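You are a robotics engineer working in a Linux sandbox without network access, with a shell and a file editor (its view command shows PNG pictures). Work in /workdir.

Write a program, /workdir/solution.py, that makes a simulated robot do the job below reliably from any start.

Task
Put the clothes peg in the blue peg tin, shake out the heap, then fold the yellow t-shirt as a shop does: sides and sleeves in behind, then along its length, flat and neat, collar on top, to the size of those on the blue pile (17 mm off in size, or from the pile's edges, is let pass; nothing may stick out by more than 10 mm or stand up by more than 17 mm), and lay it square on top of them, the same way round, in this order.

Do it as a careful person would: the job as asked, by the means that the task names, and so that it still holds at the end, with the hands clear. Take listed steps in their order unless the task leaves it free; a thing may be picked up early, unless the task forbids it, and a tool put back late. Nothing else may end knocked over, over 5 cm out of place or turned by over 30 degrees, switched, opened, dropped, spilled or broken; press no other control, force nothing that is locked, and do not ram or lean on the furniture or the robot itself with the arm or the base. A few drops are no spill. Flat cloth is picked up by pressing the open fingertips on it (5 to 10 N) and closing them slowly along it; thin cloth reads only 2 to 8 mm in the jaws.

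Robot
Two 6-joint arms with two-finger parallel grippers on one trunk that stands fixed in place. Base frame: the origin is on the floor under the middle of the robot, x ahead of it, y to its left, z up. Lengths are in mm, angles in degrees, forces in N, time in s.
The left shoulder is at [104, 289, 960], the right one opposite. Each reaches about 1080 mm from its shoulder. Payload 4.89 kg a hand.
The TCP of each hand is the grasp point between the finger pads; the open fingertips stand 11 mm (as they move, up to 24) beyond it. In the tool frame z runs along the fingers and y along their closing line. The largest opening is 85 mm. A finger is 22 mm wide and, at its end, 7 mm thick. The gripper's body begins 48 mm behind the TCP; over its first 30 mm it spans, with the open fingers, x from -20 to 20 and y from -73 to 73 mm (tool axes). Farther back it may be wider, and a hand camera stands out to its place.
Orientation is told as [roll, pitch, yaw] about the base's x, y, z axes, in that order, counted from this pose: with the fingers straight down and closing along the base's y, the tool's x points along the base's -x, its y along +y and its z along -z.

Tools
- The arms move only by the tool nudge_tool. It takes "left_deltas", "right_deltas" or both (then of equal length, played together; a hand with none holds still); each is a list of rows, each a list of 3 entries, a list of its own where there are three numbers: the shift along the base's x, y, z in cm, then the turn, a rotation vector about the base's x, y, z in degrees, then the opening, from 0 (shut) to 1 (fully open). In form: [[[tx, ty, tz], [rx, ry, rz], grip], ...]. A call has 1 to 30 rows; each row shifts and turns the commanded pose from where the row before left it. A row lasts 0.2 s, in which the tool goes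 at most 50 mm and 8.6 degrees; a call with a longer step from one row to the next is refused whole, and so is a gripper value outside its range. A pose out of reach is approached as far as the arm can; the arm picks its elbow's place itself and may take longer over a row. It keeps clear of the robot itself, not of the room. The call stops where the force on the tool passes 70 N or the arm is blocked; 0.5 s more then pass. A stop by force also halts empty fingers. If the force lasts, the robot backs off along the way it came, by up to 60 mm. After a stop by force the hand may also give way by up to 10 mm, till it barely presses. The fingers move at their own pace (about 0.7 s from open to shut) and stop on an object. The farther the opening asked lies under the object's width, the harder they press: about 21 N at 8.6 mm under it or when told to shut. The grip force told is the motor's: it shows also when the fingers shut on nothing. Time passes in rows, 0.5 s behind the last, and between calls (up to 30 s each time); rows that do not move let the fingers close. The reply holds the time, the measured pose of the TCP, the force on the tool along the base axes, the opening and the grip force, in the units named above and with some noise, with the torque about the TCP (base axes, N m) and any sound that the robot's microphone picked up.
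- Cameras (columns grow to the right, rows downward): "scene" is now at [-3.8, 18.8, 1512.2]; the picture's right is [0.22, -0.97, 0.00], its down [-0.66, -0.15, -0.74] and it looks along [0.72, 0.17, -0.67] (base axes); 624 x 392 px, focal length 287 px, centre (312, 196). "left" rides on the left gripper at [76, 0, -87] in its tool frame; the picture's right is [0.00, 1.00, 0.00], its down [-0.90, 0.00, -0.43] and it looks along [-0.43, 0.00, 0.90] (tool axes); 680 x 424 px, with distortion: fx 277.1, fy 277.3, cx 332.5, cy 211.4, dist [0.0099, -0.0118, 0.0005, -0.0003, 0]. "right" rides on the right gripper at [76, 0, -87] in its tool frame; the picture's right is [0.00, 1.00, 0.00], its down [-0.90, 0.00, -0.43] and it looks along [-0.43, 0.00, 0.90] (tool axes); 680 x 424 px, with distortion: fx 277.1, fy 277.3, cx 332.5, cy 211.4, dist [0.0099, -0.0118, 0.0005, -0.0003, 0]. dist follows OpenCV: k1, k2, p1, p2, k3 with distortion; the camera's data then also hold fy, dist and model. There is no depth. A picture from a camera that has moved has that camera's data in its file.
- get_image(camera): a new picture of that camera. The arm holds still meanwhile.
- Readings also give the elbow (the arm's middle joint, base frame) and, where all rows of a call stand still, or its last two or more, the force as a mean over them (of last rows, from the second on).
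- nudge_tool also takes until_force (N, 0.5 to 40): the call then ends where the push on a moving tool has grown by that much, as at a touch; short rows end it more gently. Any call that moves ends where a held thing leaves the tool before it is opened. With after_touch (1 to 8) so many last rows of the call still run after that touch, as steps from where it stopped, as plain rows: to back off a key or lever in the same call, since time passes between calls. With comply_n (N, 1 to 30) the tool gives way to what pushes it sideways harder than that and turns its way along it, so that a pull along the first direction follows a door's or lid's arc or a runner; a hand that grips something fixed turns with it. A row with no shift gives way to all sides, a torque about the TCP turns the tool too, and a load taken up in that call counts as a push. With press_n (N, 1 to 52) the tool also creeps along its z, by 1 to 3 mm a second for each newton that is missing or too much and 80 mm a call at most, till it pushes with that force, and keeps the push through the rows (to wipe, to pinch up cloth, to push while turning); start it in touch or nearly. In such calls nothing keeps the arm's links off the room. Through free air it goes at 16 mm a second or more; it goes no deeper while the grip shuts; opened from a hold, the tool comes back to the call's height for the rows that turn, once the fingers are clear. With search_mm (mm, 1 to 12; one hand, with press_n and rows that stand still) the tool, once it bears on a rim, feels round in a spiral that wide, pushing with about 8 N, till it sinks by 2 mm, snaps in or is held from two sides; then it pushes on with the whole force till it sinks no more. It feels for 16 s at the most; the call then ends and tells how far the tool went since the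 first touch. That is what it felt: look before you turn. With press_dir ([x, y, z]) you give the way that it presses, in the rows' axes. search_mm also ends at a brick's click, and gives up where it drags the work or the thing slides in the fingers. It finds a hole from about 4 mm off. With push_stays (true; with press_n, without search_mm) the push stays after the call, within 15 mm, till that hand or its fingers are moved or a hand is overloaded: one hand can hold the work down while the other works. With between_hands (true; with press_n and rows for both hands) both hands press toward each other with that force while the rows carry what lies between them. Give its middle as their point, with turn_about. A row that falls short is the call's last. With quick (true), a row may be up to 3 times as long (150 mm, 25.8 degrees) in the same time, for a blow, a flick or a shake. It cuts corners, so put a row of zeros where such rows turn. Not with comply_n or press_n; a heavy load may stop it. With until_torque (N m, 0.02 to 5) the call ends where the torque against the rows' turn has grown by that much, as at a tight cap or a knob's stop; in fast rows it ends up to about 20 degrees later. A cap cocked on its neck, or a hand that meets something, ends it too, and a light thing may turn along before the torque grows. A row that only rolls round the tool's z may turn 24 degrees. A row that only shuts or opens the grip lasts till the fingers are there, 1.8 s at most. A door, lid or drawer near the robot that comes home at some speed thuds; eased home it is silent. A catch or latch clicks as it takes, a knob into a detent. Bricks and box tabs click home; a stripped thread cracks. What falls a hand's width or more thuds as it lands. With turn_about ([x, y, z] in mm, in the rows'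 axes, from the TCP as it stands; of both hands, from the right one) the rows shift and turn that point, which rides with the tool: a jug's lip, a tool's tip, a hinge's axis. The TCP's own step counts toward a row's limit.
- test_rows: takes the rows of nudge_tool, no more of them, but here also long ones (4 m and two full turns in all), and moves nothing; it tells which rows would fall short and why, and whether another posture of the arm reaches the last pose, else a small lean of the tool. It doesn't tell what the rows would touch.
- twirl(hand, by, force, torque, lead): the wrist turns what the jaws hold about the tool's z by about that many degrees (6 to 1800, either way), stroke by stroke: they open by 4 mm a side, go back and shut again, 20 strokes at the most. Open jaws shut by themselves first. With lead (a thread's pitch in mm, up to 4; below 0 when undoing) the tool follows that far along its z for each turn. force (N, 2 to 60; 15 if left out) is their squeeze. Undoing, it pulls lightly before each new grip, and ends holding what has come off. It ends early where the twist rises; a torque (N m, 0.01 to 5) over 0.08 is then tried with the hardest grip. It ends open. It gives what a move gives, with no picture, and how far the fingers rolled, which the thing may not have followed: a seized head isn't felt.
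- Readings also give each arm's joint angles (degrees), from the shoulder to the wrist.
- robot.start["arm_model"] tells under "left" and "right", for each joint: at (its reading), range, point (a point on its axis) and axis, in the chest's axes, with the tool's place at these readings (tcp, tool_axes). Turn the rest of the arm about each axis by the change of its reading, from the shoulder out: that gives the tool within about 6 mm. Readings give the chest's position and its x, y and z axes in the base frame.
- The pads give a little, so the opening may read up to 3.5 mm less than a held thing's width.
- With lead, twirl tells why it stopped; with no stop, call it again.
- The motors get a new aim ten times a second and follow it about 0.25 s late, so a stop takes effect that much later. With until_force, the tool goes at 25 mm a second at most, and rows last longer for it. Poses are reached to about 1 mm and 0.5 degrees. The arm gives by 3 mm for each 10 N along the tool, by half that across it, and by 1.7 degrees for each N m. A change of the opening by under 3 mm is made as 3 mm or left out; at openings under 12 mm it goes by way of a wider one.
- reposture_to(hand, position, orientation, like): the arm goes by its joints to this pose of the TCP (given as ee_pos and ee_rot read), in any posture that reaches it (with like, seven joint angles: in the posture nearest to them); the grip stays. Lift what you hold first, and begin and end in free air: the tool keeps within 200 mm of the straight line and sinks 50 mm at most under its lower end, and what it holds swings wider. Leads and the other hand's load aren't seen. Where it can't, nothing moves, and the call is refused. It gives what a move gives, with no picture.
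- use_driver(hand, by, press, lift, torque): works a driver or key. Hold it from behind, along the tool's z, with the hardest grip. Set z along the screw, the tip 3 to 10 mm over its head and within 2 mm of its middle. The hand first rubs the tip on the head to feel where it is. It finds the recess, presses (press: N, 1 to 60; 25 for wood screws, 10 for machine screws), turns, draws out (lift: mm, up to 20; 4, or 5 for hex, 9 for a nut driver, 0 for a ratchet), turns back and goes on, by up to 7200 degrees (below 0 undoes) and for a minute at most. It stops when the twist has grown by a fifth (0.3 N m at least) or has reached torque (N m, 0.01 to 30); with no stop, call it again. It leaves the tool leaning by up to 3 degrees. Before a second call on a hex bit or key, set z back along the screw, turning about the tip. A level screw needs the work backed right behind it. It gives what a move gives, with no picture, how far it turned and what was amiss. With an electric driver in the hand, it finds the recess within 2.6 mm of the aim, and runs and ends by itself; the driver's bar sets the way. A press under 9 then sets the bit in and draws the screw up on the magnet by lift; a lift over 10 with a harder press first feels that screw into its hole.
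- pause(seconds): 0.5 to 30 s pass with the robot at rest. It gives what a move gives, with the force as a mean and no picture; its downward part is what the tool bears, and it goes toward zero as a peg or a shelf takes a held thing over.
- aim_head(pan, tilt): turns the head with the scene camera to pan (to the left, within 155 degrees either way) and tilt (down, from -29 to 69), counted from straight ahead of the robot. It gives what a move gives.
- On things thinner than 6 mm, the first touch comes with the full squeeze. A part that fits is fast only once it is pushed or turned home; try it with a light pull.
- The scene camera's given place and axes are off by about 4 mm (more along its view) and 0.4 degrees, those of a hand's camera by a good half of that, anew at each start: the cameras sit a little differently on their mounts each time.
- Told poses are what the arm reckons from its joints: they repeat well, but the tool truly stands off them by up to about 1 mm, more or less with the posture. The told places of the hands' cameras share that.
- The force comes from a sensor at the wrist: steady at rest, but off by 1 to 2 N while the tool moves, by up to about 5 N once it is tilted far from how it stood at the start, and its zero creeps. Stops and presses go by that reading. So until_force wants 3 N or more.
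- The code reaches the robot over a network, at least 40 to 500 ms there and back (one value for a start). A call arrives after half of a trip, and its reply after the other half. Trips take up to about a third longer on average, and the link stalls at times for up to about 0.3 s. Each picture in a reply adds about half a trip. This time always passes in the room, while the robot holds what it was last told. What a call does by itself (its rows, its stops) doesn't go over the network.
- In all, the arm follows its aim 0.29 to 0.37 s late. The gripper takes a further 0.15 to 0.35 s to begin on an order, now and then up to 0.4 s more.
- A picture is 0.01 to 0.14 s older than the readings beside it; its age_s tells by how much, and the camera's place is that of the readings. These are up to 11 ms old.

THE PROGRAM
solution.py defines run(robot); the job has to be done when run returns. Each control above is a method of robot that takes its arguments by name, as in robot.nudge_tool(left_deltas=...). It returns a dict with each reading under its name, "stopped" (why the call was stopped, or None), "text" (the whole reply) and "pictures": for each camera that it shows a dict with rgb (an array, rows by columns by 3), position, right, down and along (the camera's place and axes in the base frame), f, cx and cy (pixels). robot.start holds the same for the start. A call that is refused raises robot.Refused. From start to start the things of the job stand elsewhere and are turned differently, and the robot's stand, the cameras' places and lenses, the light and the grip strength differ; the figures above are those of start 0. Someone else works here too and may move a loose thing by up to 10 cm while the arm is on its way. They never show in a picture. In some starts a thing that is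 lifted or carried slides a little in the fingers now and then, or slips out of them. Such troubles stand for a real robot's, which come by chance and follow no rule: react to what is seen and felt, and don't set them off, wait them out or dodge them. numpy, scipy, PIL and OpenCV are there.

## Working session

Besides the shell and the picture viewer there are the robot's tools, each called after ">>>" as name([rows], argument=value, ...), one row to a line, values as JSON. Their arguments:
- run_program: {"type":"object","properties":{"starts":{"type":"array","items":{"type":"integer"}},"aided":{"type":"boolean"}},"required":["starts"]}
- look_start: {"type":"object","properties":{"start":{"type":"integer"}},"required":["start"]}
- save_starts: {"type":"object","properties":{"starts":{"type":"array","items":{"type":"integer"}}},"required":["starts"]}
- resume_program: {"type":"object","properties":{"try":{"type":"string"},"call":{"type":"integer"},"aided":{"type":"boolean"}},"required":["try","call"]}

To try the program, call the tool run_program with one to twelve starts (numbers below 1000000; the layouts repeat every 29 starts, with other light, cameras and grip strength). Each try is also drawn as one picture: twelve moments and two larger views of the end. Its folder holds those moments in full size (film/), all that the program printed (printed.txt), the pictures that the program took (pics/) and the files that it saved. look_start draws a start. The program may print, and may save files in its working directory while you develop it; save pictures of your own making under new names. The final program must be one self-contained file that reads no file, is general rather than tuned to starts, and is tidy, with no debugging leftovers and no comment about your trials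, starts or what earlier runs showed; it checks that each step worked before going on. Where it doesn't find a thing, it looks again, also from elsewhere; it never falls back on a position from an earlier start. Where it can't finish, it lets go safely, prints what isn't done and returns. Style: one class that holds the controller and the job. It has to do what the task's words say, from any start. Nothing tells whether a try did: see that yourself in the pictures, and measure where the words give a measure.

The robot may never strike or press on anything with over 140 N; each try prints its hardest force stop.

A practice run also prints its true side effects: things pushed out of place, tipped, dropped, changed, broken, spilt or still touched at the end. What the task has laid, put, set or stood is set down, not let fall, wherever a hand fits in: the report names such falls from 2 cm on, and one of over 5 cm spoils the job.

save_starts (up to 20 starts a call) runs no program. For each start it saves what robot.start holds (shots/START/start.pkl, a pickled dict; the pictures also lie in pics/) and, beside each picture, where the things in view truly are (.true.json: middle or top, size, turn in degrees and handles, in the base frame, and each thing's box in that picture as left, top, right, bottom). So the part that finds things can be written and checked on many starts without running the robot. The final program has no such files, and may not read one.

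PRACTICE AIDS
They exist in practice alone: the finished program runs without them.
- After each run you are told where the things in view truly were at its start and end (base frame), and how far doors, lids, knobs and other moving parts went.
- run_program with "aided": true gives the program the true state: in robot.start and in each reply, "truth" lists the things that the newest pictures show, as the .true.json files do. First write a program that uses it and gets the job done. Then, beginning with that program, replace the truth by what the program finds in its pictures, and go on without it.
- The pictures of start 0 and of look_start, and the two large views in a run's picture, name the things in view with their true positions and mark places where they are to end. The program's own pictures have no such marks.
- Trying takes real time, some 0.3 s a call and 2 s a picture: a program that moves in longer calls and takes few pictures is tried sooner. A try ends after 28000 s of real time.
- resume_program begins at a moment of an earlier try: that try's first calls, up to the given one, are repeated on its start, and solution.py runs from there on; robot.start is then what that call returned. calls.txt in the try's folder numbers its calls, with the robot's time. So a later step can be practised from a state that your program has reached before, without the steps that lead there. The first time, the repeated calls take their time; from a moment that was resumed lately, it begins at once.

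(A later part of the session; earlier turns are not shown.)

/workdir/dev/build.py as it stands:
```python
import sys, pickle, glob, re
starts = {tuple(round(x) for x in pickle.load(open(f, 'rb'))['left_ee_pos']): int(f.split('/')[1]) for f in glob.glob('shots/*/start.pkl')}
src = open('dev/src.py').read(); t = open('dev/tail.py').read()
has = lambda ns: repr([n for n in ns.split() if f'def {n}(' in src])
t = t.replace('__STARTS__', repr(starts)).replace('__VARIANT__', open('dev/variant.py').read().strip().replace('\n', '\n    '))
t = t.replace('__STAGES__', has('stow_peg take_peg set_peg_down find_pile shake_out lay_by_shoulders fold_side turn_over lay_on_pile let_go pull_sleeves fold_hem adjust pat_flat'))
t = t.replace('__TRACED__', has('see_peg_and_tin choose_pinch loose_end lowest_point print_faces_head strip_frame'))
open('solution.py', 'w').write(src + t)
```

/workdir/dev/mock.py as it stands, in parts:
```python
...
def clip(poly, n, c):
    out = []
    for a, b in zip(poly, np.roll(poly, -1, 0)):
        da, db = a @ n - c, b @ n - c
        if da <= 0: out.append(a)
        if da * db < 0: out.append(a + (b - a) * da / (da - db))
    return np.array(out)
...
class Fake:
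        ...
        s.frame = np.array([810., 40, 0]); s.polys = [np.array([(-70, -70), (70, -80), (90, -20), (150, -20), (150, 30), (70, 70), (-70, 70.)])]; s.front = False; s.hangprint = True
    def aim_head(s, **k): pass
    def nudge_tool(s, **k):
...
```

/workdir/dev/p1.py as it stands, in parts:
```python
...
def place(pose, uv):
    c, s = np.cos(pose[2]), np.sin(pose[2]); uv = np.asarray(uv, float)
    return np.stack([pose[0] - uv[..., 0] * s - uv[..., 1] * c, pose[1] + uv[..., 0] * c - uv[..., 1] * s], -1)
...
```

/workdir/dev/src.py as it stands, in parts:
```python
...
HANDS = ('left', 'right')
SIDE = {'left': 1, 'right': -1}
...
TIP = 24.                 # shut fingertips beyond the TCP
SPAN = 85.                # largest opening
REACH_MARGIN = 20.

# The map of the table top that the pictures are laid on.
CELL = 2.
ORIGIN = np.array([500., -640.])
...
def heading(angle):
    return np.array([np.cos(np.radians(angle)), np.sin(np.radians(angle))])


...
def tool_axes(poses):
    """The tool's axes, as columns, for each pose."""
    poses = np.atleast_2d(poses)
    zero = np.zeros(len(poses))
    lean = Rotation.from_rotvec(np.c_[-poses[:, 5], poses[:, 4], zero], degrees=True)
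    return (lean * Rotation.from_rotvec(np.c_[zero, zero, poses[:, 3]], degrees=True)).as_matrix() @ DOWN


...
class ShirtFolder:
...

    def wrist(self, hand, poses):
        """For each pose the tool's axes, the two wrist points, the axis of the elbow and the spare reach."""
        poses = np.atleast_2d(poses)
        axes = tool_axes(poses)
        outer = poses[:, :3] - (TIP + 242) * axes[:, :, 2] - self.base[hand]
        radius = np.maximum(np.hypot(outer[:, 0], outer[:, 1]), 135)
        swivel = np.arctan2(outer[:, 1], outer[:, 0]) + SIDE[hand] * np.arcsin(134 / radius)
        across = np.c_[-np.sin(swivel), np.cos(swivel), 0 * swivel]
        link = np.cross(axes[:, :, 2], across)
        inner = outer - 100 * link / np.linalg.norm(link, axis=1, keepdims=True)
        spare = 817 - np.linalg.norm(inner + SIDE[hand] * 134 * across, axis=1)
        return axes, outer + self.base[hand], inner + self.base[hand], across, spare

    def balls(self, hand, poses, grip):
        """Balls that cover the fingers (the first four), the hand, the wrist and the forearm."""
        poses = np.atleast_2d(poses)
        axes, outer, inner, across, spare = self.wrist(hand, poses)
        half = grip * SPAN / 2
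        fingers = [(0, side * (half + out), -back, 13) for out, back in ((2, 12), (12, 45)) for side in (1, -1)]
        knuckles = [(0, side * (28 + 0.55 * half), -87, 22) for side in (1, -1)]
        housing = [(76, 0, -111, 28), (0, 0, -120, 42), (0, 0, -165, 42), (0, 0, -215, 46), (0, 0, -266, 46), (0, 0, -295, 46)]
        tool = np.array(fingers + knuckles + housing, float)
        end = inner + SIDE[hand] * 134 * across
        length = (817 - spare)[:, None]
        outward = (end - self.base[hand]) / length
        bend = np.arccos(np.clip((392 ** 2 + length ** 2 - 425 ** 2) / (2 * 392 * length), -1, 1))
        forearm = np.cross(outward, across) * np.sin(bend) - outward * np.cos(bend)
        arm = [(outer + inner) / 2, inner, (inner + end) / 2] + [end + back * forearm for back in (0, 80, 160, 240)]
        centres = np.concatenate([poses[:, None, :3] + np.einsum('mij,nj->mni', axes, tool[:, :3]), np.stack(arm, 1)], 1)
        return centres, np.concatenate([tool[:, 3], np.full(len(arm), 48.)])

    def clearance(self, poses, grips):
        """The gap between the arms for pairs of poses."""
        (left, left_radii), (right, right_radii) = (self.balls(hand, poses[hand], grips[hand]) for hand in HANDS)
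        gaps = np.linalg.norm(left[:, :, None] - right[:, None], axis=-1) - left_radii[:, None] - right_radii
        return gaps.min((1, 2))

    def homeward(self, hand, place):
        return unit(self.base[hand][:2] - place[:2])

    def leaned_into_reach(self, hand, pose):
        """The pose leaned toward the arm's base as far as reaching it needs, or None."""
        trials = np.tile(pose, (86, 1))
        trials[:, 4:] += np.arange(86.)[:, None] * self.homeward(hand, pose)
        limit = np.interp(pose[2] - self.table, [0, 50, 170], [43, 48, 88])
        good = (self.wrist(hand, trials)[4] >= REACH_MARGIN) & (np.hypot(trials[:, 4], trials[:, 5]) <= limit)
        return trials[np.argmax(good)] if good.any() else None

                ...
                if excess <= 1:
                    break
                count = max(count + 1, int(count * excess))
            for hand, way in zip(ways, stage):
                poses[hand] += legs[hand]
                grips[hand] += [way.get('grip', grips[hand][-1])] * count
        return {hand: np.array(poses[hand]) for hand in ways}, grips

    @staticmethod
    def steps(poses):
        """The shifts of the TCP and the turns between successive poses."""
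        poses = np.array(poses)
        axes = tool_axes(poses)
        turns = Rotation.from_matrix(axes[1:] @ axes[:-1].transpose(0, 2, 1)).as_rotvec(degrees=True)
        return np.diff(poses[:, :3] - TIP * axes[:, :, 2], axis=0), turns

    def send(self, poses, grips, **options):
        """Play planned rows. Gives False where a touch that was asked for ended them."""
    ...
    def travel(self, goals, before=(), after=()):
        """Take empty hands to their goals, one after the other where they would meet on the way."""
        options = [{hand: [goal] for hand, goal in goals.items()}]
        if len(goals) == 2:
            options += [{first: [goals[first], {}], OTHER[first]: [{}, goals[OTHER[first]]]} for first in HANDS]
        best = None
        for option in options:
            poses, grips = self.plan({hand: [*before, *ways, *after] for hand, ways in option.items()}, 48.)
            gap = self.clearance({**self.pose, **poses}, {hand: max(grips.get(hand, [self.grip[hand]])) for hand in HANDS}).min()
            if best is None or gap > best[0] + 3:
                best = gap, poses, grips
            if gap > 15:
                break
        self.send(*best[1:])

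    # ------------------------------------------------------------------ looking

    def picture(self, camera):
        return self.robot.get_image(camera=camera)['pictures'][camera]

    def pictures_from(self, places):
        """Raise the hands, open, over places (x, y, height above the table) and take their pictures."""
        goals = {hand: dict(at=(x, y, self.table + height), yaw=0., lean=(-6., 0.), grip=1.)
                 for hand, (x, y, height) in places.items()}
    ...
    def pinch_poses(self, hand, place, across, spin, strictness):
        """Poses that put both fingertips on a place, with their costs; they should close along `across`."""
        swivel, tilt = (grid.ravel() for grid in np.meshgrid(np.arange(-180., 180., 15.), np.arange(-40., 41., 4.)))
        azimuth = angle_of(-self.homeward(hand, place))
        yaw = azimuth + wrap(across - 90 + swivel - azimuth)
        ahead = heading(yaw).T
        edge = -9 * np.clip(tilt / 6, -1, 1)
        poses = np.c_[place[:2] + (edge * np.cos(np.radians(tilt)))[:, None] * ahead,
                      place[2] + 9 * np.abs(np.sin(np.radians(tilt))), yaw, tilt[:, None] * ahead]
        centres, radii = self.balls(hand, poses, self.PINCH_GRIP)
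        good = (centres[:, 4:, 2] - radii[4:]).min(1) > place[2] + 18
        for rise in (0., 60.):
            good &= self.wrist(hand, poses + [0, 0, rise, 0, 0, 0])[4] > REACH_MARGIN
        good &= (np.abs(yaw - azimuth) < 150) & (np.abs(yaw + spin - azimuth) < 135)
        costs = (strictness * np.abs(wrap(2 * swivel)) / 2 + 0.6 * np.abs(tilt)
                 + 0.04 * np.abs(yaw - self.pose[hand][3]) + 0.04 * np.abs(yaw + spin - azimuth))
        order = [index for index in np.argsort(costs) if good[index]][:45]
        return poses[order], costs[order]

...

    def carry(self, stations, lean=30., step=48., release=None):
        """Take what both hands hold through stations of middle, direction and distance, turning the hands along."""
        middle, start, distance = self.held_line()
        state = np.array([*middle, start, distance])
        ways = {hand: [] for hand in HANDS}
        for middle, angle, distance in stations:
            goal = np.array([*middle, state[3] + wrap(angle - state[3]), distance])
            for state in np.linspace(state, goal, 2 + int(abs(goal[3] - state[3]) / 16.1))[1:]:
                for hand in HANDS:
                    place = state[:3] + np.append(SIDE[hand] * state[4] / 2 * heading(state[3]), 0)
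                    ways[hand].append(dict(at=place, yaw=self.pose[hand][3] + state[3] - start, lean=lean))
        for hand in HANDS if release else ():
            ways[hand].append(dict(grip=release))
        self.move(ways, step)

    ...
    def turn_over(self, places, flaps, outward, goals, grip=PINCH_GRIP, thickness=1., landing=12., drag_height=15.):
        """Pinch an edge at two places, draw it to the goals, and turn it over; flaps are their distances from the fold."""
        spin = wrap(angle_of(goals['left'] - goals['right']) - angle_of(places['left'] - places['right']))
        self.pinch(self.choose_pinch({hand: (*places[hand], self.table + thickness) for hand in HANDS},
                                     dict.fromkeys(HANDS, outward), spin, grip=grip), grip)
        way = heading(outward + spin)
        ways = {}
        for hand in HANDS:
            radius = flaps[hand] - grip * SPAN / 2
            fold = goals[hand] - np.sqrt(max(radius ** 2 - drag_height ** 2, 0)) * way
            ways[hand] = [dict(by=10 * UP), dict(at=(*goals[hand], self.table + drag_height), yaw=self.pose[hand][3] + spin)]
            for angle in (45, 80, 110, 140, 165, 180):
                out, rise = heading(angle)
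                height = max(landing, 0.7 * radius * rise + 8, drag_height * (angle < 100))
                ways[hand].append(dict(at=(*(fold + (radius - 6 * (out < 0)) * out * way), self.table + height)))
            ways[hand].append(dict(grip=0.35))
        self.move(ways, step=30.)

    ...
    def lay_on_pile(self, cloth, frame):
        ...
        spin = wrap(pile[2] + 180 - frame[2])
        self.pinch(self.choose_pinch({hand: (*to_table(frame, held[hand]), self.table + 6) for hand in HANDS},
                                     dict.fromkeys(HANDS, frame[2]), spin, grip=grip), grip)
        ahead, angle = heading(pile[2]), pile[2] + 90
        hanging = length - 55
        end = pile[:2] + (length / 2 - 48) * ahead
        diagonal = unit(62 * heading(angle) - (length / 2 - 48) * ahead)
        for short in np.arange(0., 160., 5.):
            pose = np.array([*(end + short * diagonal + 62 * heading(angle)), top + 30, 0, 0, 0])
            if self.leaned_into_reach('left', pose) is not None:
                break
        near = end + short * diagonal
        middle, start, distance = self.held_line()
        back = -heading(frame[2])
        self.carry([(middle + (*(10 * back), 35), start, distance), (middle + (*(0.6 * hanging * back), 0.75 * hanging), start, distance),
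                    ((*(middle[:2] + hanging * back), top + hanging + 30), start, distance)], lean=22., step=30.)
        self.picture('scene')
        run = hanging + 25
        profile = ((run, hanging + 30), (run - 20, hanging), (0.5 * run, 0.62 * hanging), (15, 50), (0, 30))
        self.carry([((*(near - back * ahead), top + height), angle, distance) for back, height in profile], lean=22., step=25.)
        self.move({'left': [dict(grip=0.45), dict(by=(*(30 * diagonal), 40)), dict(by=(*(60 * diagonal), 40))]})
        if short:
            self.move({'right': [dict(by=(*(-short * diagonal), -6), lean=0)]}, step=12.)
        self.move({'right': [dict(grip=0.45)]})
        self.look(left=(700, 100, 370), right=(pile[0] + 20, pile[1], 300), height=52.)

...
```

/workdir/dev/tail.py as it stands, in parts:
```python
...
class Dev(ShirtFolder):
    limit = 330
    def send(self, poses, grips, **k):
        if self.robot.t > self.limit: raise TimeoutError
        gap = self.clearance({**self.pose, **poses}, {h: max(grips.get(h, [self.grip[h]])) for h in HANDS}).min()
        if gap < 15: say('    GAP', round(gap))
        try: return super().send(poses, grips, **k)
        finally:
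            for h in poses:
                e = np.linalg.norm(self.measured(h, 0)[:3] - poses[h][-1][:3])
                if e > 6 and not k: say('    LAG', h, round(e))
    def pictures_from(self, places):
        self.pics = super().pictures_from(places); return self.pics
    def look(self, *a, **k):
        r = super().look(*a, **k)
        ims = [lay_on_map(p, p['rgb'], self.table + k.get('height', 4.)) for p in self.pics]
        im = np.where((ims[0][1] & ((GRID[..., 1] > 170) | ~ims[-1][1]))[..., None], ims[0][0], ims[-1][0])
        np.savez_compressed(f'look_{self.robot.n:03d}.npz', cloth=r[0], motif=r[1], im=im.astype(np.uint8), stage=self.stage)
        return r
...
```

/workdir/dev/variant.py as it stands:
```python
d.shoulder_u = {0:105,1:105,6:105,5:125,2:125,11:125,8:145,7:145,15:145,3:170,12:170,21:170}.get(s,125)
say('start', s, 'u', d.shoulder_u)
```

```bash
cd /workdir; sed -i 's/def aim_head(s, \*\*k): pass/def aim_head(s, **k): return s.r/' dev/mock.py; python dev/mock.py; grep -n -B3 -A1 'GAP\|Error' /tmp/m/log.txt | cut -c1-220 | head -90
```

```text
0 sim 163 calls 82 cpu 2.7
1 sim 192 calls 96 cpu 3.2
FAILED lay_on_pile RuntimeError('a place is out of reach')
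2 sim 145 calls 75 cpu 2.3
3 sim 190 calls 94 cpu 3.1
51-n=47 t=82.2 real=1 rows=[7, 7] ['quick'] stop=None L [796.9, 194.2, 1191.2] F[0.0, 0.0, 0.0] o=3 R [797.9, -17.7, 1191.0] F[0.0, 0.0, 0.0] o=3 
52-    print_faces_head -> True
53-n=49 t=86.3 real=1 rows=[14, 14] [] stop=None L [872.9, -75.0, 1171.0] F[0.0, 0.0, 0.0] o=3 R [676.4, -61.5, 1172.2] F[0.0, 0.0, 0.0] o=3 
54:    GAP -22
55-n=50 t=91.2 real=1 rows=[20, 20] [] stop=None L [932.1, 339.2, 782.8] F[0.0, 0.0, 0.0] o=38.25 R [736.5, 354.3, 781.3] F[0.0, 0.0, 0.0] o=38.25 
56:    GAP -9
57-n=51 t=94.5 real=1 rows=[12, 12] [] stop=None L [692.5, 310.0, 1135.9] F[0.0, 0.0, 0.0] o=85.0 R [657.3, 29.0, 1135.7] F[0.0, 0.0, 0.0] o=85.0 
--
82-    choose_pinch -> {'left': [784.9, 208.0, 750.2, 0.0, 28.0, 0.0], 'right': [668.9, 208.0, 746.0, 0.0, 0.0, 0.0]}
83-n=72 t=141.2 real=2 rows=[10, 10] [] stop=None L [796.1, 208.0, 774.6] F[0.0, 0.0, 0.0] o=46.75000000000001 R [667.7, 208.0, 772.8] F[0.0, 0.0, 0.0] o=46.75000000000001 
84-n=73 t=142.7 real=2 rows=[3, 3] ['press_n'] stop=None L [796.1, 208.0, 774.6] F[0.0, 0.0, 0.0] o=3 R [667.7, 208.0, 772.8] F[0.0, 0.0, 0.0] o=3 
85:    GAP -17
86-n=74 t=146.8 real=2 rows=[16, 16] [] stop=None L [777.0, 45.2, 1003.1] F[0.0, 0.0, 0.0] o=3 R [660.5, 35.6, 1003.3] F[0.0, 0.0, 0.0] o=3 
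87:    GAP -13
88-n=76 t=153.5 real=2 rows=[27, 27] [] stop=None L [870.9, -262.1, 827.9] F[0.0, 0.0, 0.0] o=3 R [832.0, -382.7, 836.3] F[0.0, 0.0, 0.0] o=3 
--
158-n=62 t=111.3 real=2 rows=[7, 7] ['quick'] stop=None L [796.8, 213.9, 1182.2] F[0.0, 0.0, 0.0] o=3 R [797.6, -36.4, 1182.2] F[0.0, 0.0, 0.0] o=3 
159-    print_faces_head -> True
160-n=64 t=115.4 real=2 rows=[14, 14] [] stop=None L [893.0, -68.5, 1161.2] F[0.0, 0.0, 0.0] o=3 R [657.9, -48.9, 1163.3] F[0.0, 0.0, 0.0] o=3 
161:    GAP 2
162-n=65 t=120.1 real=2 rows=[19, 19] [] stop=None L [951.9, 336.4, 782.9] F[0.0, 0.0, 0.0] o=38.25 R [717.7, 359.1, 782.5] F[0.0, 0.0, 0.0] o=38.25 
163:    GAP 4
164-n=66 t=125.2 real=2 rows=[21, 21] [] stop=None L [692.5, 310.0, 1136.0] F[0.0, 0.0, 0.0] o=85.0 R [657.2, 30.1, 1136.0] F[0.0, 0.0, 0.0] o=85.0 
--
189-    choose_pinch -> {'left': [784.9, 208.0, 750.2, 0.0, 28.0, 0.0], 'right': [668.8, 208.0, 746.0, 0.0, 0.0, 0.0]}
190-n=87 t=171.9 real=3 rows=[10, 10] [] stop=None L [796.2, 208.0, 774.5] F[0.0, 0.0, 0.0] o=46.75000000000001 R [667.8, 208.0, 772.8] F[0.0, 0.0, 0.0] o=46.75000000000001 
191-n=88 t=173.4 real=3 rows=[3, 3] ['press_n'] stop=None L [796.2, 208.0, 774.5] F[0.0, 0.0, 0.0] o=3 R [667.8, 208.0, 772.8] F[0.0, 0.0, 0.0] o=3 
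192:    GAP -17
193-n=89 t=177.5 real=3 rows=[16, 16] [] stop=None L [777.0, 45.1, 1003.1] F[0.0, 0.0, 0.0] o=3 R [660.5, 35.6, 1003.4] F[0.0, 0.0, 0.0] o=3 
194:    GAP -13
195-n=91 t=184.8 real=3 rows=[30, 30] [] stop=None L [792.3, -173.0, 836.1] F[0.0, 0.0, 0.0] o=3 R [793.4, -296.3, 836.4] F[0.0, 0.0, 0.0] o=3 
196:    GAP 7
197-n=92 t=186.7 real=3 rows=[5] [] stop=None L [725.9, -112.1, 916.1] F[0.0, 0.0, 0.0] o=38.25 R [793.4, -296.3, 836.4] F[0.0, 0.0, 0.0] o=3 
--
279-    choose_pinch -> {'left': [784.9, 208.0, 750.2, -0.0, 28.0, -0.0], 'right': [668.9, 208.0, 746.0, 0.0, 0.0, 0.0]}
280-n=72 t=138.8 real=2 rows=[10, 10] [] stop=None L [796.2, 208.0, 774.6] F[0.0, 0.0, 0.0] o=46.75000000000001 R [667.7, 208.0, 772.8] F[0.0, 0.0, 0.0] o=46.75000000000001 
281-n=73 t=140.3 real=2 rows=[3, 3] ['press_n'] stop=None L [796.2, 208.0, 774.6] F[0.0, 0.0, 0.0] o=3 R [667.7, 208.0, 772.8] F[0.0, 0.0, 0.0] o=3 
282:    GAP -17
283-n=74 t=144.4 real=2 rows=[16, 16] [] stop=None L [777.0, 45.2, 1003.1] F[0.0, 0.0, 0.0] o=3 R [660.5, 35.6, 1003.4] F[0.0, 0.0, 0.0] o=3 
--
301-    return self.send(*self.plan(ways, step), **options)
302-                      ~~~~~~~~~^^^^^^^^^^^^
303-  File "/workdir/solution.py", line 309, in plan
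304:    raise RuntimeError('a place is out of reach')
305:RuntimeError: a place is out of reach
306-
--
400-    choose_pinch -> {'left': [784.9, 208.0, 750.2, 0.0, 28.0, 0.0], 'right': [668.9, 208.0, 746.0, 0.0, 0.0, 0.0]}
401-n=85 t=171.6 real=3 rows=[10, 10] [] stop=None L [796.2, 208.0, 774.5] F[0.0, 0.0, 0.0] o=46.75000000000001 R [667.7, 208.0, 772.8] F[0.0, 0.0, 0.0] o=46.75000000000001 
402-n=86 t=173.1 real=3 rows=[3, 3] ['press_n'] stop=None L [796.2, 208.0, 774.5] F[0.0, 0.0, 0.0] o=3 R [667.7, 208.0, 772.8] F[0.0, 0.0, 0.0] o=3 
403:    GAP -17
404-n=87 t=177.2 real=3 rows=[16, 16] [] stop=None L [777.0, 45.2, 1003.1] F[0.0, 0.0, 0.0] o=3 R [660.5, 35.5, 1003.4] F[0.0, 0.0, 0.0] o=3 
405:    GAP -13
406-n=89 t=183.3 real=3 rows=[24, 24] [] stop=None L [865.4, -204.4, 834.2] F[0.0, 0.0, 0.0] o=3 R [805.5, -313.1, 836.4] F[0.0, 0.0, 0.0] o=3 
407:    GAP 11
408-n=90 t=185.2 real=3 rows=[5] [] stop=None L [843.0, -117.2, 914.2] F[0.0, 0.0, 0.0] o=38.25 R [805.5, -313.1, 836.4] F[0.0, 0.0, 0.0] o=3 /workdir/dev/mock.py:58: RuntimeWarning: invalid value encountered in cast
  cv2.fillPoly(im, [np.round(np.c_[project(p, P)] * 16).astype(np.int32)], c, shift=4)
```

```bash
cd /workdir; python - <<'E'
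s=open('dev/src.py').read()
a=s.index("    def leaned_into_reach"); b=s.index("    @staticmethod\n    def steps")
s=s[:a]+'''    def eased(self, wishes, bends, grips):
        """Poses near the wished ones, leaned until they are in reach, off the table and apart; None if there are none."""
        poses = {hand: np.append(wishes[hand][:4], wishes[hand][4:] + bends[hand]) for hand in wishes}
        for size in (8., 2.):
            for _ in range(20):
                trials, costs, faults, balls = {}, {}, {}, {}
                for hand in HANDS:
                    trials[hand] = poses[hand] + size * LEAN_STEPS if hand in poses else self.pose[hand][None]
                    balls[hand], radii, spare = self.balls(hand, trials[hand], grips[hand])
                    lowest = (balls[hand][:, 4:, 2] - radii[4:]).min(1) - self.table
                    faults[hand] = (hand in poses) * (np.maximum(REACH_MARGIN - spare, 0) + np.maximum(14 - lowest, 0))
                    costs[hand] = ((trials[hand] - wishes.get(hand, trials[hand]))[:, 4:] ** 2).sum(1) / 150
                gaps = np.linalg.norm(balls['left'][:, None, :, None] - balls['right'][None, :, None], axis=-1) - radii - radii[:, None]
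                fault = faults['left'][:, None] + faults['right'] + np.maximum(ARM_GAP - gaps.min((2, 3)), 0)
                best = np.unravel_index(np.argmin(costs['left'][:, None] + costs['right'] + 5 * fault), fault.shape)
                poses = {hand: trials[hand][index] for hand, index in zip(HANDS, best) if hand in poses}
                if not any(best):
                    break
        return poses if fault[best] < 6 else None

    def plan(self, ways, step):
        """Poses and grips, row by row, through waypoints that give any of at, by, yaw, lean and grip.

        A lean is a vector, or a number of degrees toward the arm's base.
        """
        wishes = {hand: self.pose[hand] for hand in ways}
        poses = {hand: [self.pose[hand]] for hand in ways}
        grips = {hand: [self.grip[hand]] for hand in ways}
        for stage in zip(*ways.values()):
            goals, count, grip = {}, 1, dict(self.grip)
            for hand, way in zip(ways, stage):
                goal = goals[hand] = wishes[hand].copy()
                goal[:3] = np.add(way.get('at', goal[:3]), way.get('by', 0.))
                goal[3] = way.get('yaw', goal[3])
                lean = way.get('lean', goal[4:])
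                goal[4:] = lean * self.homeward(hand, goal) if np.isscalar(lean) else lean
                grip[hand] = way.get('grip', grips[hand][-1])
                change = goal - wishes[hand]
                count = max(count, int(np.ceil(max(np.linalg.norm(change[:3]) / step, np.linalg.norm(change[3:]) / 7.6))))
            starts = wishes
            for share in np.linspace(0, 1, count + 1)[1:]:
                bends = {hand: (poses[hand][-1] - wishes[hand])[4:] for hand in ways}
                wishes = {hand: starts[hand] + share * (goals[hand] - starts[hand]) for hand in ways}
                row = wishes
                if any(self.balls(hand, row[hand], 0.)[2] < REACH_MARGIN for hand in ways) or self.clearance({**self.pose, **row}, grip) < ARM_GAP:
                    row = self.eased(wishes, bends, grip)
                if row is None:
                    raise RuntimeError('a place is out of reach')
                parts = max(int(max(np.linalg.norm(shift) / 49.5, np.linalg.norm(turn) / 8.4)) + 1
                            for shift, turn in (self.steps([poses[hand][-1], row[hand]]) for hand in ways))
                for hand in ways:
                    poses[hand] += list(np.linspace(poses[hand][-1], row[hand], parts + 1)[1:])
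                    grips[hand] += [grip[hand]] * parts
        return {hand: np.array(poses[hand]) for hand in ways}, grips

'''+s[b:]
a=s.index("    def wrist("); b=s.index("    def clearance")
s=s[:a]+'''    def balls(self, hand, poses, grip):
        """Centres and radii of balls that cover fingers (the first four), hand, wrist and forearm, and the spare reach."""
        poses = np.atleast_2d(poses)
        axes = tool_axes(poses)
        outer = poses[:, :3] - (TIP + 242) * axes[:, :, 2] - self.base[hand]
        radius = np.maximum(np.hypot(outer[:, 0], outer[:, 1]), 135)
        swivel = np.arctan2(outer[:, 1], outer[:, 0]) + SIDE[hand] * np.arcsin(134 / radius)
        across = np.c_[-np.sin(swivel), np.cos(swivel), 0 * swivel]
        link = np.cross(axes[:, :, 2], across)
        inner = outer - 100 * link / np.linalg.norm(link, axis=1, keepdims=True)
        end = inner + SIDE[hand] * 134 * across
        length = np.linalg.norm(end, axis=1, keepdims=True)
        bend = np.arccos(np.clip((392 ** 2 + length ** 2 - 425 ** 2) / (2 * 392 * length), -1, 1))
        forearm = (np.cross(end, across) * np.sin(bend) - end * np.cos(bend)) / length
        arm = np.stack([(outer + inner) / 2, inner, (inner + end) / 2] + [end + back * forearm for back in (0, 80, 160, 240)], 1)
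        half = grip * SPAN / 2
        fingers = [(0, side * (half + out), -back, 13) for out, back in ((2, 12), (12, 45)) for side in (1, -1)]
        knuckles = [(0, side * (28 + 0.55 * half), -87, 22) for side in (1, -1)]
        housing = [(76, 0, -111, 28), (0, 0, -120, 42), (0, 0, -165, 42), (0, 0, -215, 46), (0, 0, -266, 46), (0, 0, -295, 46)]
        tool = np.array(fingers + knuckles + housing, float)
        centres = np.concatenate([poses[:, None, :3] + np.einsum('mij,nj->mni', axes, tool[:, :3]), arm + self.base[hand]], 1)
        return centres, np.append(tool[:, 3], np.full(arm.shape[1], 48.)), 817 - length[:, 0]

'''+s[b:]
s=s.replace("(left, left_radii), (right, right_radii) = (self","(left, left_radii, _), (right, right_radii, _) = (self")
s=s.replace("REACH_MARGIN = 20.\n","REACH_MARGIN = 20.\nARM_GAP = 14.\nLEAN_STEPS = np.array([(0, 0, 0, 0, x, y) for x in (0, -1, 1) for y in (0, -1, 1)], float)\n")
a=s.index("        best = None\n        for option"); b=s.index("    # ------------------------------------------------------------------ looking")
s=s[:a]+'''        for option in options:
            try:
                rows = self.plan({hand: [*before, *ways, *after] for hand, ways in option.items()}, 48.)
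            except RuntimeError:
                continue
            return self.send(*rows)
        raise RuntimeError('the hands find no way to their places')

'''+s[b:]
s=s.replace('''        centres, radii = self.balls(hand, poses, self.PINCH_GRIP)
        good = (centres[:, 4:, 2] - radii[4:]).min(1) > place[2] + 18
        for rise in (0., 60.):
            good &= self.wrist(hand, poses + [0, 0, rise, 0, 0, 0])[4] > REACH_MARGIN
''','''        centres, radii, spare = self.balls(hand, poses, self.PINCH_GRIP)
        good = ((centres[:, 4:, 2] - radii[4:]).min(1) > place[2] + 18) & (spare > REACH_MARGIN + 3)
''')
s=s.replace('''            pose = np.array([*(end + short * diagonal + 62 * heading(angle)), top + 30, 0, 0, 0])
            if self.leaned_into_reach('left', pose) is not None:
''','''            place = end + short * diagonal + 62 * heading(angle)
            if self.balls('left', [*place, top + 30, 0, *(45 * self.homeward('left', place))], 0.)[2] > REACH_MARGIN:
''')
s=s.replace("def carry(self, stations, lean=30.,","def carry(self, stations, lean=10.,").replace(", lean=22., step=30.)",", step=30.)").replace(", lean=22., step=25.)",", step=25.)")
open('dev/src.py','w').write(s)
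E
sed -i 's/if gap < 15/if gap < 11/' dev/tail.py
python dev/build.py; python dev/mock.py 2>/dev/null; grep -n -B3 -A1 'GAP\|Error' /tmp/m/log.txt | cut -c1-220 | head -50; sed -n 1,100p /tmp/m/log.txt | cut -c1-170
```

```text
0 sim 166 calls 82 cpu 3.7
1 sim 196 calls 96 cpu 4.7
2 sim 165 calls 83 cpu 3.6
3 sim 197 calls 94 cpu 4.2
154-n=62 t=114.5 real=2 rows=[7, 7] ['quick'] stop=None L [796.8, 213.9, 1182.2] F[0.0, 0.0, 0.0] o=3 R [797.7, -36.5, 1182.2] F[0.0, 0.0, 0.0] o=3 
155-    print_faces_head -> True
156-n=64 t=119.6 real=2 rows=[19, 19] [] stop=None L [894.9, -65.7, 1161.1] F[0.0, 0.0, 0.0] o=3 R [664.6, -44.9, 1166.1] F[0.0, 0.0, 0.0] o=3 
157:    GAP 5
158-n=65 t=125.1 real=3 rows=[23, 23] [] stop=None L [959.6, 335.7, 785.8] F[0.0, 0.0, 0.0] o=38.25 R [717.1, 359.3, 782.3] F[0.0, 0.0, 0.0] o=38.25 
--
345-n=60 t=115.8 real=2 rows=[7, 7] ['quick'] stop=None L [796.6, 258.2, 1155.9] F[0.0, 0.0, 0.0] o=3 R [796.8, -80.7, 1155.6] F[0.0, 0.0, 0.0] o=3 
346-    print_faces_head -> True
347-n=62 t=121.7 real=2 rows=[23, 23] [] stop=None L [938.8, -50.0, 1133.4] F[0.0, 0.0, 0.0] o=3 R [623.3, -12.5, 1139.6] F[0.0, 0.0, 0.0] o=3 
348:    GAP 9
349-n=63 t=127.4 real=2 rows=[24, 24] [] stop=None L [1003.4, 329.4, 785.6] F[0.0, 0.0, 0.0] o=38.25 R [675.9, 366.3, 783.7] F[0.0, 0.0, 0.0] o=38.25 
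###### 0 (826, -355, -22) 1 0
== stow_peg [] {}
n=1 t=2.7 real=0 rows=[9] [] stop=None L [857.5, 470.0, 1023.9] F[0.0, 0.0, 0.0] o=85.0 R [472.8, -38.0, 1104.4] F[0.0, 0.0, 0.0] o=85 
    see_peg_and_tin -> [[[850.0, 420.1], 19.22, 73.88, 149.93], [[921.0, 539.0], 91.0, 119.0, 180.0]]
== take_peg [[[850.0, 420.1], 19.22, 73.88, 149.93]] {}
n=3 t=5.0 real=0 rows=[5] [] stop=None L [850.0, 420.1, 834.0] F[0.0, 0.0, 0.0] o=85.0 R [472.8, -38.0, 1104.4] F[0.0, 0.0, 0.0] o=85 
    see_peg_and_tin -> [[[850.0, 420.1], 17.4, 72.97, 149.93], [[920.0, 540.0], 89.0, 121.0, 180.0]]
n=5 t=6.7 real=0 rows=[2] [] stop=None L [850.0, 420.1, 781.0] F[0.0, 0.0, 0.0] o=42.5 R [472.8, -38.0, 1104.4] F[0.0, 0.0, 0.0] o=85 
n=6 t=9.2 real=0 rows=[8] ['until_force'] stop=touch L [850.0, 420.1, 762.2] F[0.0, 0.0, 0.0] o=42.5 R [472.8, -38.0, 1104.4] F[0.0, 0.0, 0.0] o=85 
n=7 t=10.5 real=0 rows=[2] [] stop=None L [850.0, 420.1, 766.8] F[0.0, 0.0, 0.0] o=15 R [472.8, -38.0, 1104.4] F[0.0, 0.0, 0.0] o=85 
== set_peg_down [[[921.0, 539.0], 91.0, 119.0, 180.0]] {}
n=8 t=12.6 real=0 rows=[6] [] stop=None L [921.0, 539.0, 874.0] F[0.0, 0.0, 0.0] o=15 R [472.8, -38.0, 1104.4] F[0.0, 0.0, 0.0] o=85 
n=9 t=13.9 real=0 rows=[2] [] stop=None L [921.0, 539.0, 809.0] F[0.0, 0.0, 0.0] o=15 R [472.8, -38.0, 1104.4] F[0.0, 0.0, 0.0] o=85 
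n=10 t=17.2 real=0 rows=[12] ['until_force'] stop=touch L [921.0, 539.0, 761.0] F[0.0, 0.0, 0.0] o=15 R [472.8, -38.0, 1104.4] F[0.0, 0.0, 0.0] o=85 
n=11 t=18.5 real=0 rows=[2] [] stop=None L [921.0, 539.0, 763.0] F[0.0, 0.0, 0.0] o=32.3 R [472.8, -38.0, 1104.4] F[0.0, 0.0, 0.0] o=85 
n=12 t=20.8 real=0 rows=[7] [] stop=None L [857.5, 470.0, 1023.9] F[0.0, 0.0, 0.0] o=85.0 R [472.8, -38.0, 1104.4] F[0.0, 0.0, 0.0] o=85 
    see_peg_and_tin -> [[[922.0, 539.0], 19.0, 73.0, 180.0], [[920.0, 540.0], 93.0, 121.0, 180.0]]
== find_pile [] {}
n=14 t=23.9 real=0 rows=[9] [] stop=None L [857.5, 470.0, 1023.9] F[0.0, 0.0, 0.0] o=85.0 R [787.5, -290.0, 1093.9] F[0.0, 0.0, 0.0] o=85.0 
n=17 t=26.2 real=0 rows=[5, 5] [] stop=None L [827.5, 250.0, 1063.9] F[0.0, 0.0, 0.0] o=85.0 R [787.5, -130.0, 1063.9] F[0.0, 0.0, 0.0] o=85.0 
== shake_out ['#'] {}
    loose_end -> [[810.6, 171.3], 49.9]
n=20 t=30.3 real=1 rows=[12] [] stop=None L [827.5, 250.0, 1063.9] F[0.0, 0.0, 0.0] o=85.0 R [560.3, -149.7, 980.2] F[0.0, 0.0, 0.0] o=85.0 
    choose_pinch -> {'left': [810.6, 171.3, 742.0, -40.1, 0.0, -0.0]}
n=21 t=33.0 real=1 rows=[9] [] stop=None L [810.7, 171.3, 767.0] F[0.0, 0.0, 0.0] o=34.0 R [560.3, -149.7, 980.2] F[0.0, 0.0, 0.0] o=85.0 
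n=22 t=34.5 real=1 rows=[3] ['press_n'] stop=None L [810.7, 171.3, 767.0] F[0.0, 0.0, 0.0] o=3 R [560.3, -149.7, 980.2] F[0.0, 0.0, 0.0] o=85.0 
n=23 t=38.2 real=1 rows=[14] [] stop=None L [763.2, 96.7, 1396.3] F[0.0, 0.0, 0.0] o=3 R [560.3, -149.7, 980.2] F[0.0, 0.0, 0.0] o=85.0 
n=24 t=40.5 real=1 rows=[7] ['quick'] stop=None L [763.2, 96.7, 1396.3] F[0.0, 0.0, 0.0] o=3 R [560.3, -149.7, 980.2] F[0.0, 0.0, 0.0] o=85.0 
    lowest_point -> [762.6, 97.9, 986.0]
n=27 t=43.2 real=1 rows=[5] [] stop=None L [763.2, 96.7, 1396.3] F[0.0, 0.0, 0.0] o=3 R [686.0, 21.3, 1015.1] F[0.0, 0.0, 0.0] o=85.0 
    lowest_point -> [764.4, 98.1, 980.0]
n=30 t=46.1 real=1 rows=[6] [] stop=None L [763.2, 96.7, 1396.3] F[0.0, 0.0, 0.0] o=3 R [766.5, 100.2, 997.5] F[0.0, 0.0, 0.0] o=3 
n=31 t=49.4 real=1 rows=[12, 12] [] stop=None L [838.0, 373.2, 1104.1] F[0.0, 0.0, 0.0] o=3 R [838.0, -73.2, 1102.0] F[0.0, 0.0, 0.0] o=3 
n=32 t=50.5 real=1 rows=[1, 1] [] stop=None L [838.0, 379.2, 1104.1] F[0.0, 0.0, 0.0] o=3 R [838.0, -79.2, 1102.0] F[0.0, 0.0, 0.0] o=3 
n=33 t=51.6 real=1 rows=[1, 1] [] stop=None L [838.0, 385.2, 1104.1] F[0.0, 0.0, 0.0] o=3 R [838.0, -85.2, 1102.0] F[0.0, 0.0, 0.0] o=3 
n=34 t=52.7 real=1 rows=[1, 1] [] stop=None L [838.0, 391.2, 1104.1] F[0.0, 0.0, 0.0] o=3 R [838.0, -91.2, 1102.0] F[0.0, 0.0, 0.0] o=3 
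n=35 t=53.8 real=1 rows=[1, 1] [] stop=None L [838.0, 397.2, 1104.1] F[0.0, 0.0, 0.0] o=3 R [838.0, -97.2, 1102.0] F[0.0, 0.0, 0.0] o=3 
n=36 t=58.7 real=1 rows=[20, 20] ['quick'] stop=None L [838.0, 387.2, 1104.1] F[0.0, 0.0, 0.0] o=3 R [838.0, -87.2, 1102.0] F[0.0, 0.0, 0.0] o=3 
n=37 t=64.0 real=1 rows=[22, 22] [] stop=None L [610.8, 375.6, 785.8] F[0.0, 0.0, 0.0] o=38.25 R [611.5, -77.4, 783.6] F[0.0, 0.0, 0.0] o=38.25 
n=38 t=66.7 real=1 rows=[9, 9] [] stop=None L [692.4, 310.0, 1136.0] F[0.0, 0.0, 0.0] o=85.0 R [657.5, 30.0, 1133.9] F[0.0, 0.0, 0.0] o=85.0 
    find_frame -> [[837.9, 247.6, 38.7], 0.46]
    find_frame -> [[837.8, 247.7, 38.8], 0.98]
== lay_by_shoulders ['#', [837.8, 247.7, 38.8], np.False_] {}
    choose_pinch -> {'left': [730.3, 295.9, 741.0, 128.8, -0.0, 0.0], 'right': [869.8, 131.5, 745.2, 173.8, -27.8, 3.0]}
n=41 t=73.8 real=1 rows=[27, 27] [] stop=None L [730.2, 296.0, 768.2] F[0.0, 0.0, 0.0] o=34.0 R [858.6, 132.7, 767.4] F[0.0, 0.0, 0.0] o=34.0 
n=42 t=75.3 real=1 rows=[3, 3] ['press_n'] stop=None L [730.2, 296.0, 768.2] F[0.0, 0.0, 0.0] o=3 R [858.6, 132.7, 767.4] F[0.0, 0.0, 0.0] o=3 
n=43 t=79.0 real=1 rows=[14, 14] [] stop=None L [796.9, 179.2, 1191.2] F[0.0, 0.0, 0.0] o=3 R [797.0, -1.7, 1191.0] F[0.0, 0.0, 0.0] o=3 
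n=44 t=80.1 real=1 rows=[1, 1] [] stop=None L [796.9, 185.2, 1191.2] F[0.0, 0.0, 0.0] o=3 R [797.0, -7.7, 1191.0] F[0.0, 0.0, 0.0] o=3 
n=45 t=81.2 real=1 rows=[1, 1] [] stop=None L [796.9, 191.2, 1191.2] F[0.0, 0.0, 0.0] o=3 R [797.0, -13.7, 1191.0] F[0.0, 0.0, 0.0] o=3 
n=46 t=82.3 real=1 rows=[1, 1] [] stop=None L [796.9, 197.2, 1191.2] F[0.0, 0.0, 0.0] o=3 R [797.0, -19.7, 1191.0] F[0.0, 0.0, 0.0] o=3 
n=47 t=84.6 real=1 rows=[7, 7] ['quick'] stop=None L [796.9, 194.2, 1191.2] F[0.0, 0.0, 0.0] o=3 R [797.0, -16.7, 1191.0] F[0.0, 0.0, 0.0] o=3 
    print_faces_head -> True
n=49 t=90.3 real=2 rows=[22, 22] [] stop=None L [873.8, -73.3, 1170.8] F[0.0, 0.0, 0.0] o=3 R [682.3, -56.5, 1175.0] F[0.0, 0.0, 0.0] o=3 
n=50 t=95.8 real=2 rows=[23, 23] [] stop=None L [939.9, 338.4, 785.7] F[0.0, 0.0, 0.0] o=38.25 R [736.9, 354.4, 781.3] F[0.0, 0.0, 0.0] o=38.25 
n=51 t=99.1 real=2 rows=[12, 12] [] stop=None L [692.5, 310.0, 1135.9] F[0.0, 0.0, 0.0] o=85.0 R [656.5, 30.1, 1135.7] F[0.0, 0.0, 0.0] o=85.0 
    find_frame -> [[854.8, 408.2, 82.0], 0.93]
== fold_side ['#', [854.8, 408.2, 82.0], 1, 94.5, [712.0, 400.0, 90.0]] {}
== turn_over [{'left': [626.9, 292.8], 'right': [652.6, 3.4]}, {'left': 115.15, 'right': 49.5}, 172.01, {'left': [502.4, 254.0], 'right': [568.0, -29.0]}] {}
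    choose_pinch -> {'left': [626.9, 292.8, 741.0, -98.0, -0.0, -0.0], 'right': [652.6, 3.4, 741.0, 82.0, 0.0, 0.0]}
n=54 t=104.0 real=2 rows=[16, 16] [] stop=None L [627.0, 292.8, 768.1] F[0.0, 0.0, 0.0] o=34.0 R [651.6, 3.5, 767.9] F[0.0, 0.0, 0.0] o=34.0 
n=55 t=105.5 real=2 rows=[3, 3] ['press_n'] stop=None L [627.0, 292.8, 768.1] F[0.0, 0.0, 0.0] o=3 R [651.6, 3.5, 767.9] F[0.0, 0.0, 0.0] o=3 
n=56 t=110.0 real=2 rows=[18, 18] [] stop=None L [691.5, 254.0, 778.1] F[0.0, 0.0, 0.0] o=29.749999999999996 R [623.4, -29.0, 778.1] F[0.0, 0.0, 0.0] o=29.749999999999996
n=57 t=113.7 real=2 rows=[14, 14] [] stop=None L [692.5, 310.0, 1135.9] F[0.0, 0.0, 0.0] o=85.0 R [657.5, 30.0, 1135.9] F[0.0, 0.0, 0.0] o=85.0 
== fold_side ['#', [713.4, 402.1, 90.1], -1, -94.0, [721.4, 402.1, 90.1]] {}
== turn_over [{'left': [923.6, 256.9], 'right': [856.2, -25.2]}, {'left': 115.96, 'right': 48.0}, 0.1, {'left': [931.6, 256.9], 'right': [864.2, -25.2]}] {}
    choose_pinch -> {'left': [923.6, 256.9, 741.0, -89.9, 0.0, -0.0], 'right': [856.2, -25.2, 741.0, 90.1, -0.0, 0.0]}
n=60 t=118.4 real=3 rows=[15, 15] [] stop=None L [923.6, 256.9, 768.1] F[0.0, 0.0, 0.0] o=34.0 R [856.2, -25.2, 768.1] F[0.0, 0.0, 0.0] o=34.0 
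n=61 t=119.9 real=3 rows=[3, 3] ['press_n'] stop=None L [923.6, 256.9, 768.1] F[0.0, 0.0, 0.0] o=3 R [856.2, -25.2, 768.1] F[0.0, 0.0, 0.0] o=3 
n=62 t=123.6 real=3 rows=[14, 14] [] stop=None L [740.9, 256.5, 778.1] F[0.0, 0.0, 0.0] o=29.749999999999996 R [812.0, -25.3, 778.1] F[0.0, 0.0, 0.0] o=29.749999999999996
n=63 t=127.3 real=3 rows=[14, 14] [] stop=None L [727.5, 310.0, 1095.9] F[0.0, 0.0, 0.0] o=85.0 R [687.5, 30.0, 1095.9] F[0.0, 0.0, 0.0] o=85.0 
    strip_frame -> [723.1, 399.6, 90.0]
== turn_over [{'left': [784.9, -22.5], 'right': [660.9, -22.4]}, {'left': 191.0, 'right': 191.0}, 269.97, {'left': [795.1, -142.0], 'right': [671.1, -142.0]}] {'thickness
    choose_pinch -> {'left': [784.9, -22.5, 744.0, -0.0, 0.0, -0.0], 'right': [668.5, -22.4, 748.8, -0.0, -32.0, 0.0]}
n=66 t=131.6 real=3 rows=[13, 13] [] stop=None L [784.9, -22.5, 771.1] F[0.0, 0.0, 0.0] o=34.0 R [655.8, -22.4, 772.2] F[0.0, 0.0, 0.0] o=34.0 
n=67 t=133.1 real=3 rows=[3, 3] ['press_n'] stop=None L [784.9, -22.5, 771.1] F[0.0, 0.0, 0.0] o=3 R [655.8, -22.4, 772.2] F[0.0, 0.0, 0.0] o=3 
n=68 t=138.2 real=3 rows=[21, 21] [] stop=None L [795.1, 168.4, 788.1] F[0.0, 0.0, 0.0] o=29.749999999999996 R [657.3, 168.4, 784.1] F[0.0, 0.0, 0.0] o=29.749999999999996
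n=69 t=140.7 real=3 rows=[8, 8] [] stop=None L [727.5, 270.0, 1045.9] F[0.0, 0.0, 0.0] o=85.0 R [686.4, 10.0, 1045.6] F[0.0, 0.0, 0.0] o=85.0 
    strip_frame -> [730.9, 246.0, 90.0]
== lay_on_pile ['#', [730.9, 246.0, 90.0]] {}
    choose_pinch -> {'left': [784.9, 208.0, 750.2, 0.0, 28.0, 0.0], 'right': [668.9, 208.0, 746.0, 0.0, 0.0, 0.0]}
n=72 t=144.4 real=3 rows=[10, 10] [] stop=None L [796.2, 208.0, 774.5] F[0.0, 0.0, 0.0] o=46.75000000000001 R [667.8, 208.0, 772.8] F[0.0, 0.0, 0.0] o=46.75000000000001 
n=73 t=145.9 real=3 rows=[3, 3] ['press_n'] stop=None L [796.2, 208.0, 774.5] F[0.0, 0.0, 0.0] o=3 R [667.8, 208.0, 772.8] F[0.0, 0.0, 0.0] o=3 
n=74 t=149.8 real=3 rows=[15, 15] [] stop=None L [784.6, 44.6, 1004.5] F[0.0, 0.0, 0.0] o=3 R [660.3, 36.9, 1003.5] F[0.0, 0.0, 0.0] o=3 
n=76 t=156.3 real=3 rows=[26, 26] [] stop=None L [867.1, -249.4, 830.7] F[0.0, 0.0, 0.0] o=3 R [830.8, -368.8, 837.7] F[0.0, 0.0, 0.0] o=3 
n=77 t=158.2 real=3 rows=[5] [] stop=None L [831.5, -166.7, 910.7] F[0.0, 0.0, 0.0] o=38.25 R [830.8, -368.8, 837.7] F[0.0, 0.0, 0.0] o=3 
n=78 t=160.3 real=3 rows=[6] [] stop=None L [831.5, -166.7, 910.7] F[0.0, 0.0, 0.0] o=38.25 R [862.7, -432.8, 832.1] F[0.0, 0.0, 0.0] o=3 
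n=79 t=161.4 real=3 rows=[1] [] stop=None L [831.5, -166.7, 910.7] F[0.0, 0.0, 0.0] o=38.25 R [862.7, -432.8, 832.1] F[0.0, 0.0, 0.0] o=38.25 
n=80 t=164.9 real=3 rows=[13, 13] [] stop=None L [698.5, 100.0, 1135.7] F[0.0, 0.0, 0.0] o=85.0 R [843.7, -355.2, 1065.9] F[0.0, 0.0, 0.0] o=85.0 
###### 1 (737, -239, 2) -1 1
== stow_peg [] {}
n=1 t=2.3 real=0 rows=[7] [] stop=None L [857.5, 470.0, 1023.9] F[0.0, 0.0, 0.0] o=85.0 R [556.2, -70.3, 1044.9] F[0.0, 0.0, 0.0] o=85 
    see_peg_and_tin -> [[[850.0, 420.1], 19.22, 73.88, 149.93], [[921.0, 539.0], 91.0, 119.0, 180.0]]
== take_peg [[[850.0, 420.1], 19.22, 73.88, 149.93]] {}
n=3 t=4.6 real=0 rows=[5] [] stop=None L [850.0, 420.1, 834.0] F[0.0, 0.0, 0.0] o=85.0 R [556.2, -70.3, 1044.9] F[0.0, 0.0, 0.0] o=85 
    see_peg_and_tin -> [[[850.0, 420.1], 17.4, 72.97, 149.93], [[920.0, 540.0], 89.0, 121.0, 180.0]]
n=5 t=6.3 real=0 rows=[2] [] stop=None L [850.0, 420.1, 781.0] F[0.0, 0.0, 0.0] o=42.5 R [556.2, -70.3, 1044.9] F[0.0, 0.0, 0.0] o=85 
n=6 t=8.8 real=0 rows=[8] ['until_force'] stop=touch L [850.0, 420.1, 762.2] F[0.0, 0.0, 0.0] o=42.5 R [556.2, -70.3, 1044.9] F[0.0, 0.0, 0.0] o=85 
n=7 t=10.1 real=0 rows=[2] [] stop=None L [850.0, 420.1, 766.8] F[0.0, 0.0, 0.0] o=15 R [556.2, -70.3, 1044.9] F[0.0, 0.0, 0.0] o=85 
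== set_peg_down [[[921.0, 539.0], 91.0, 119.0, 180.0]] {}
n=8 t=12.2 real=0 rows=[6] [] stop=None L [921.0, 539.0, 874.0] F[0.0, 0.0, 0.0] o=15 R [556.2, -70.3, 1044.9] F[0.0, 0.0, 0.0] o=85 
```

```bash
cd /workdir; sed -i 's/limit = 330/limit = 250/' dev/tail.py; python dev/build.py
```

```text
(no output)
```

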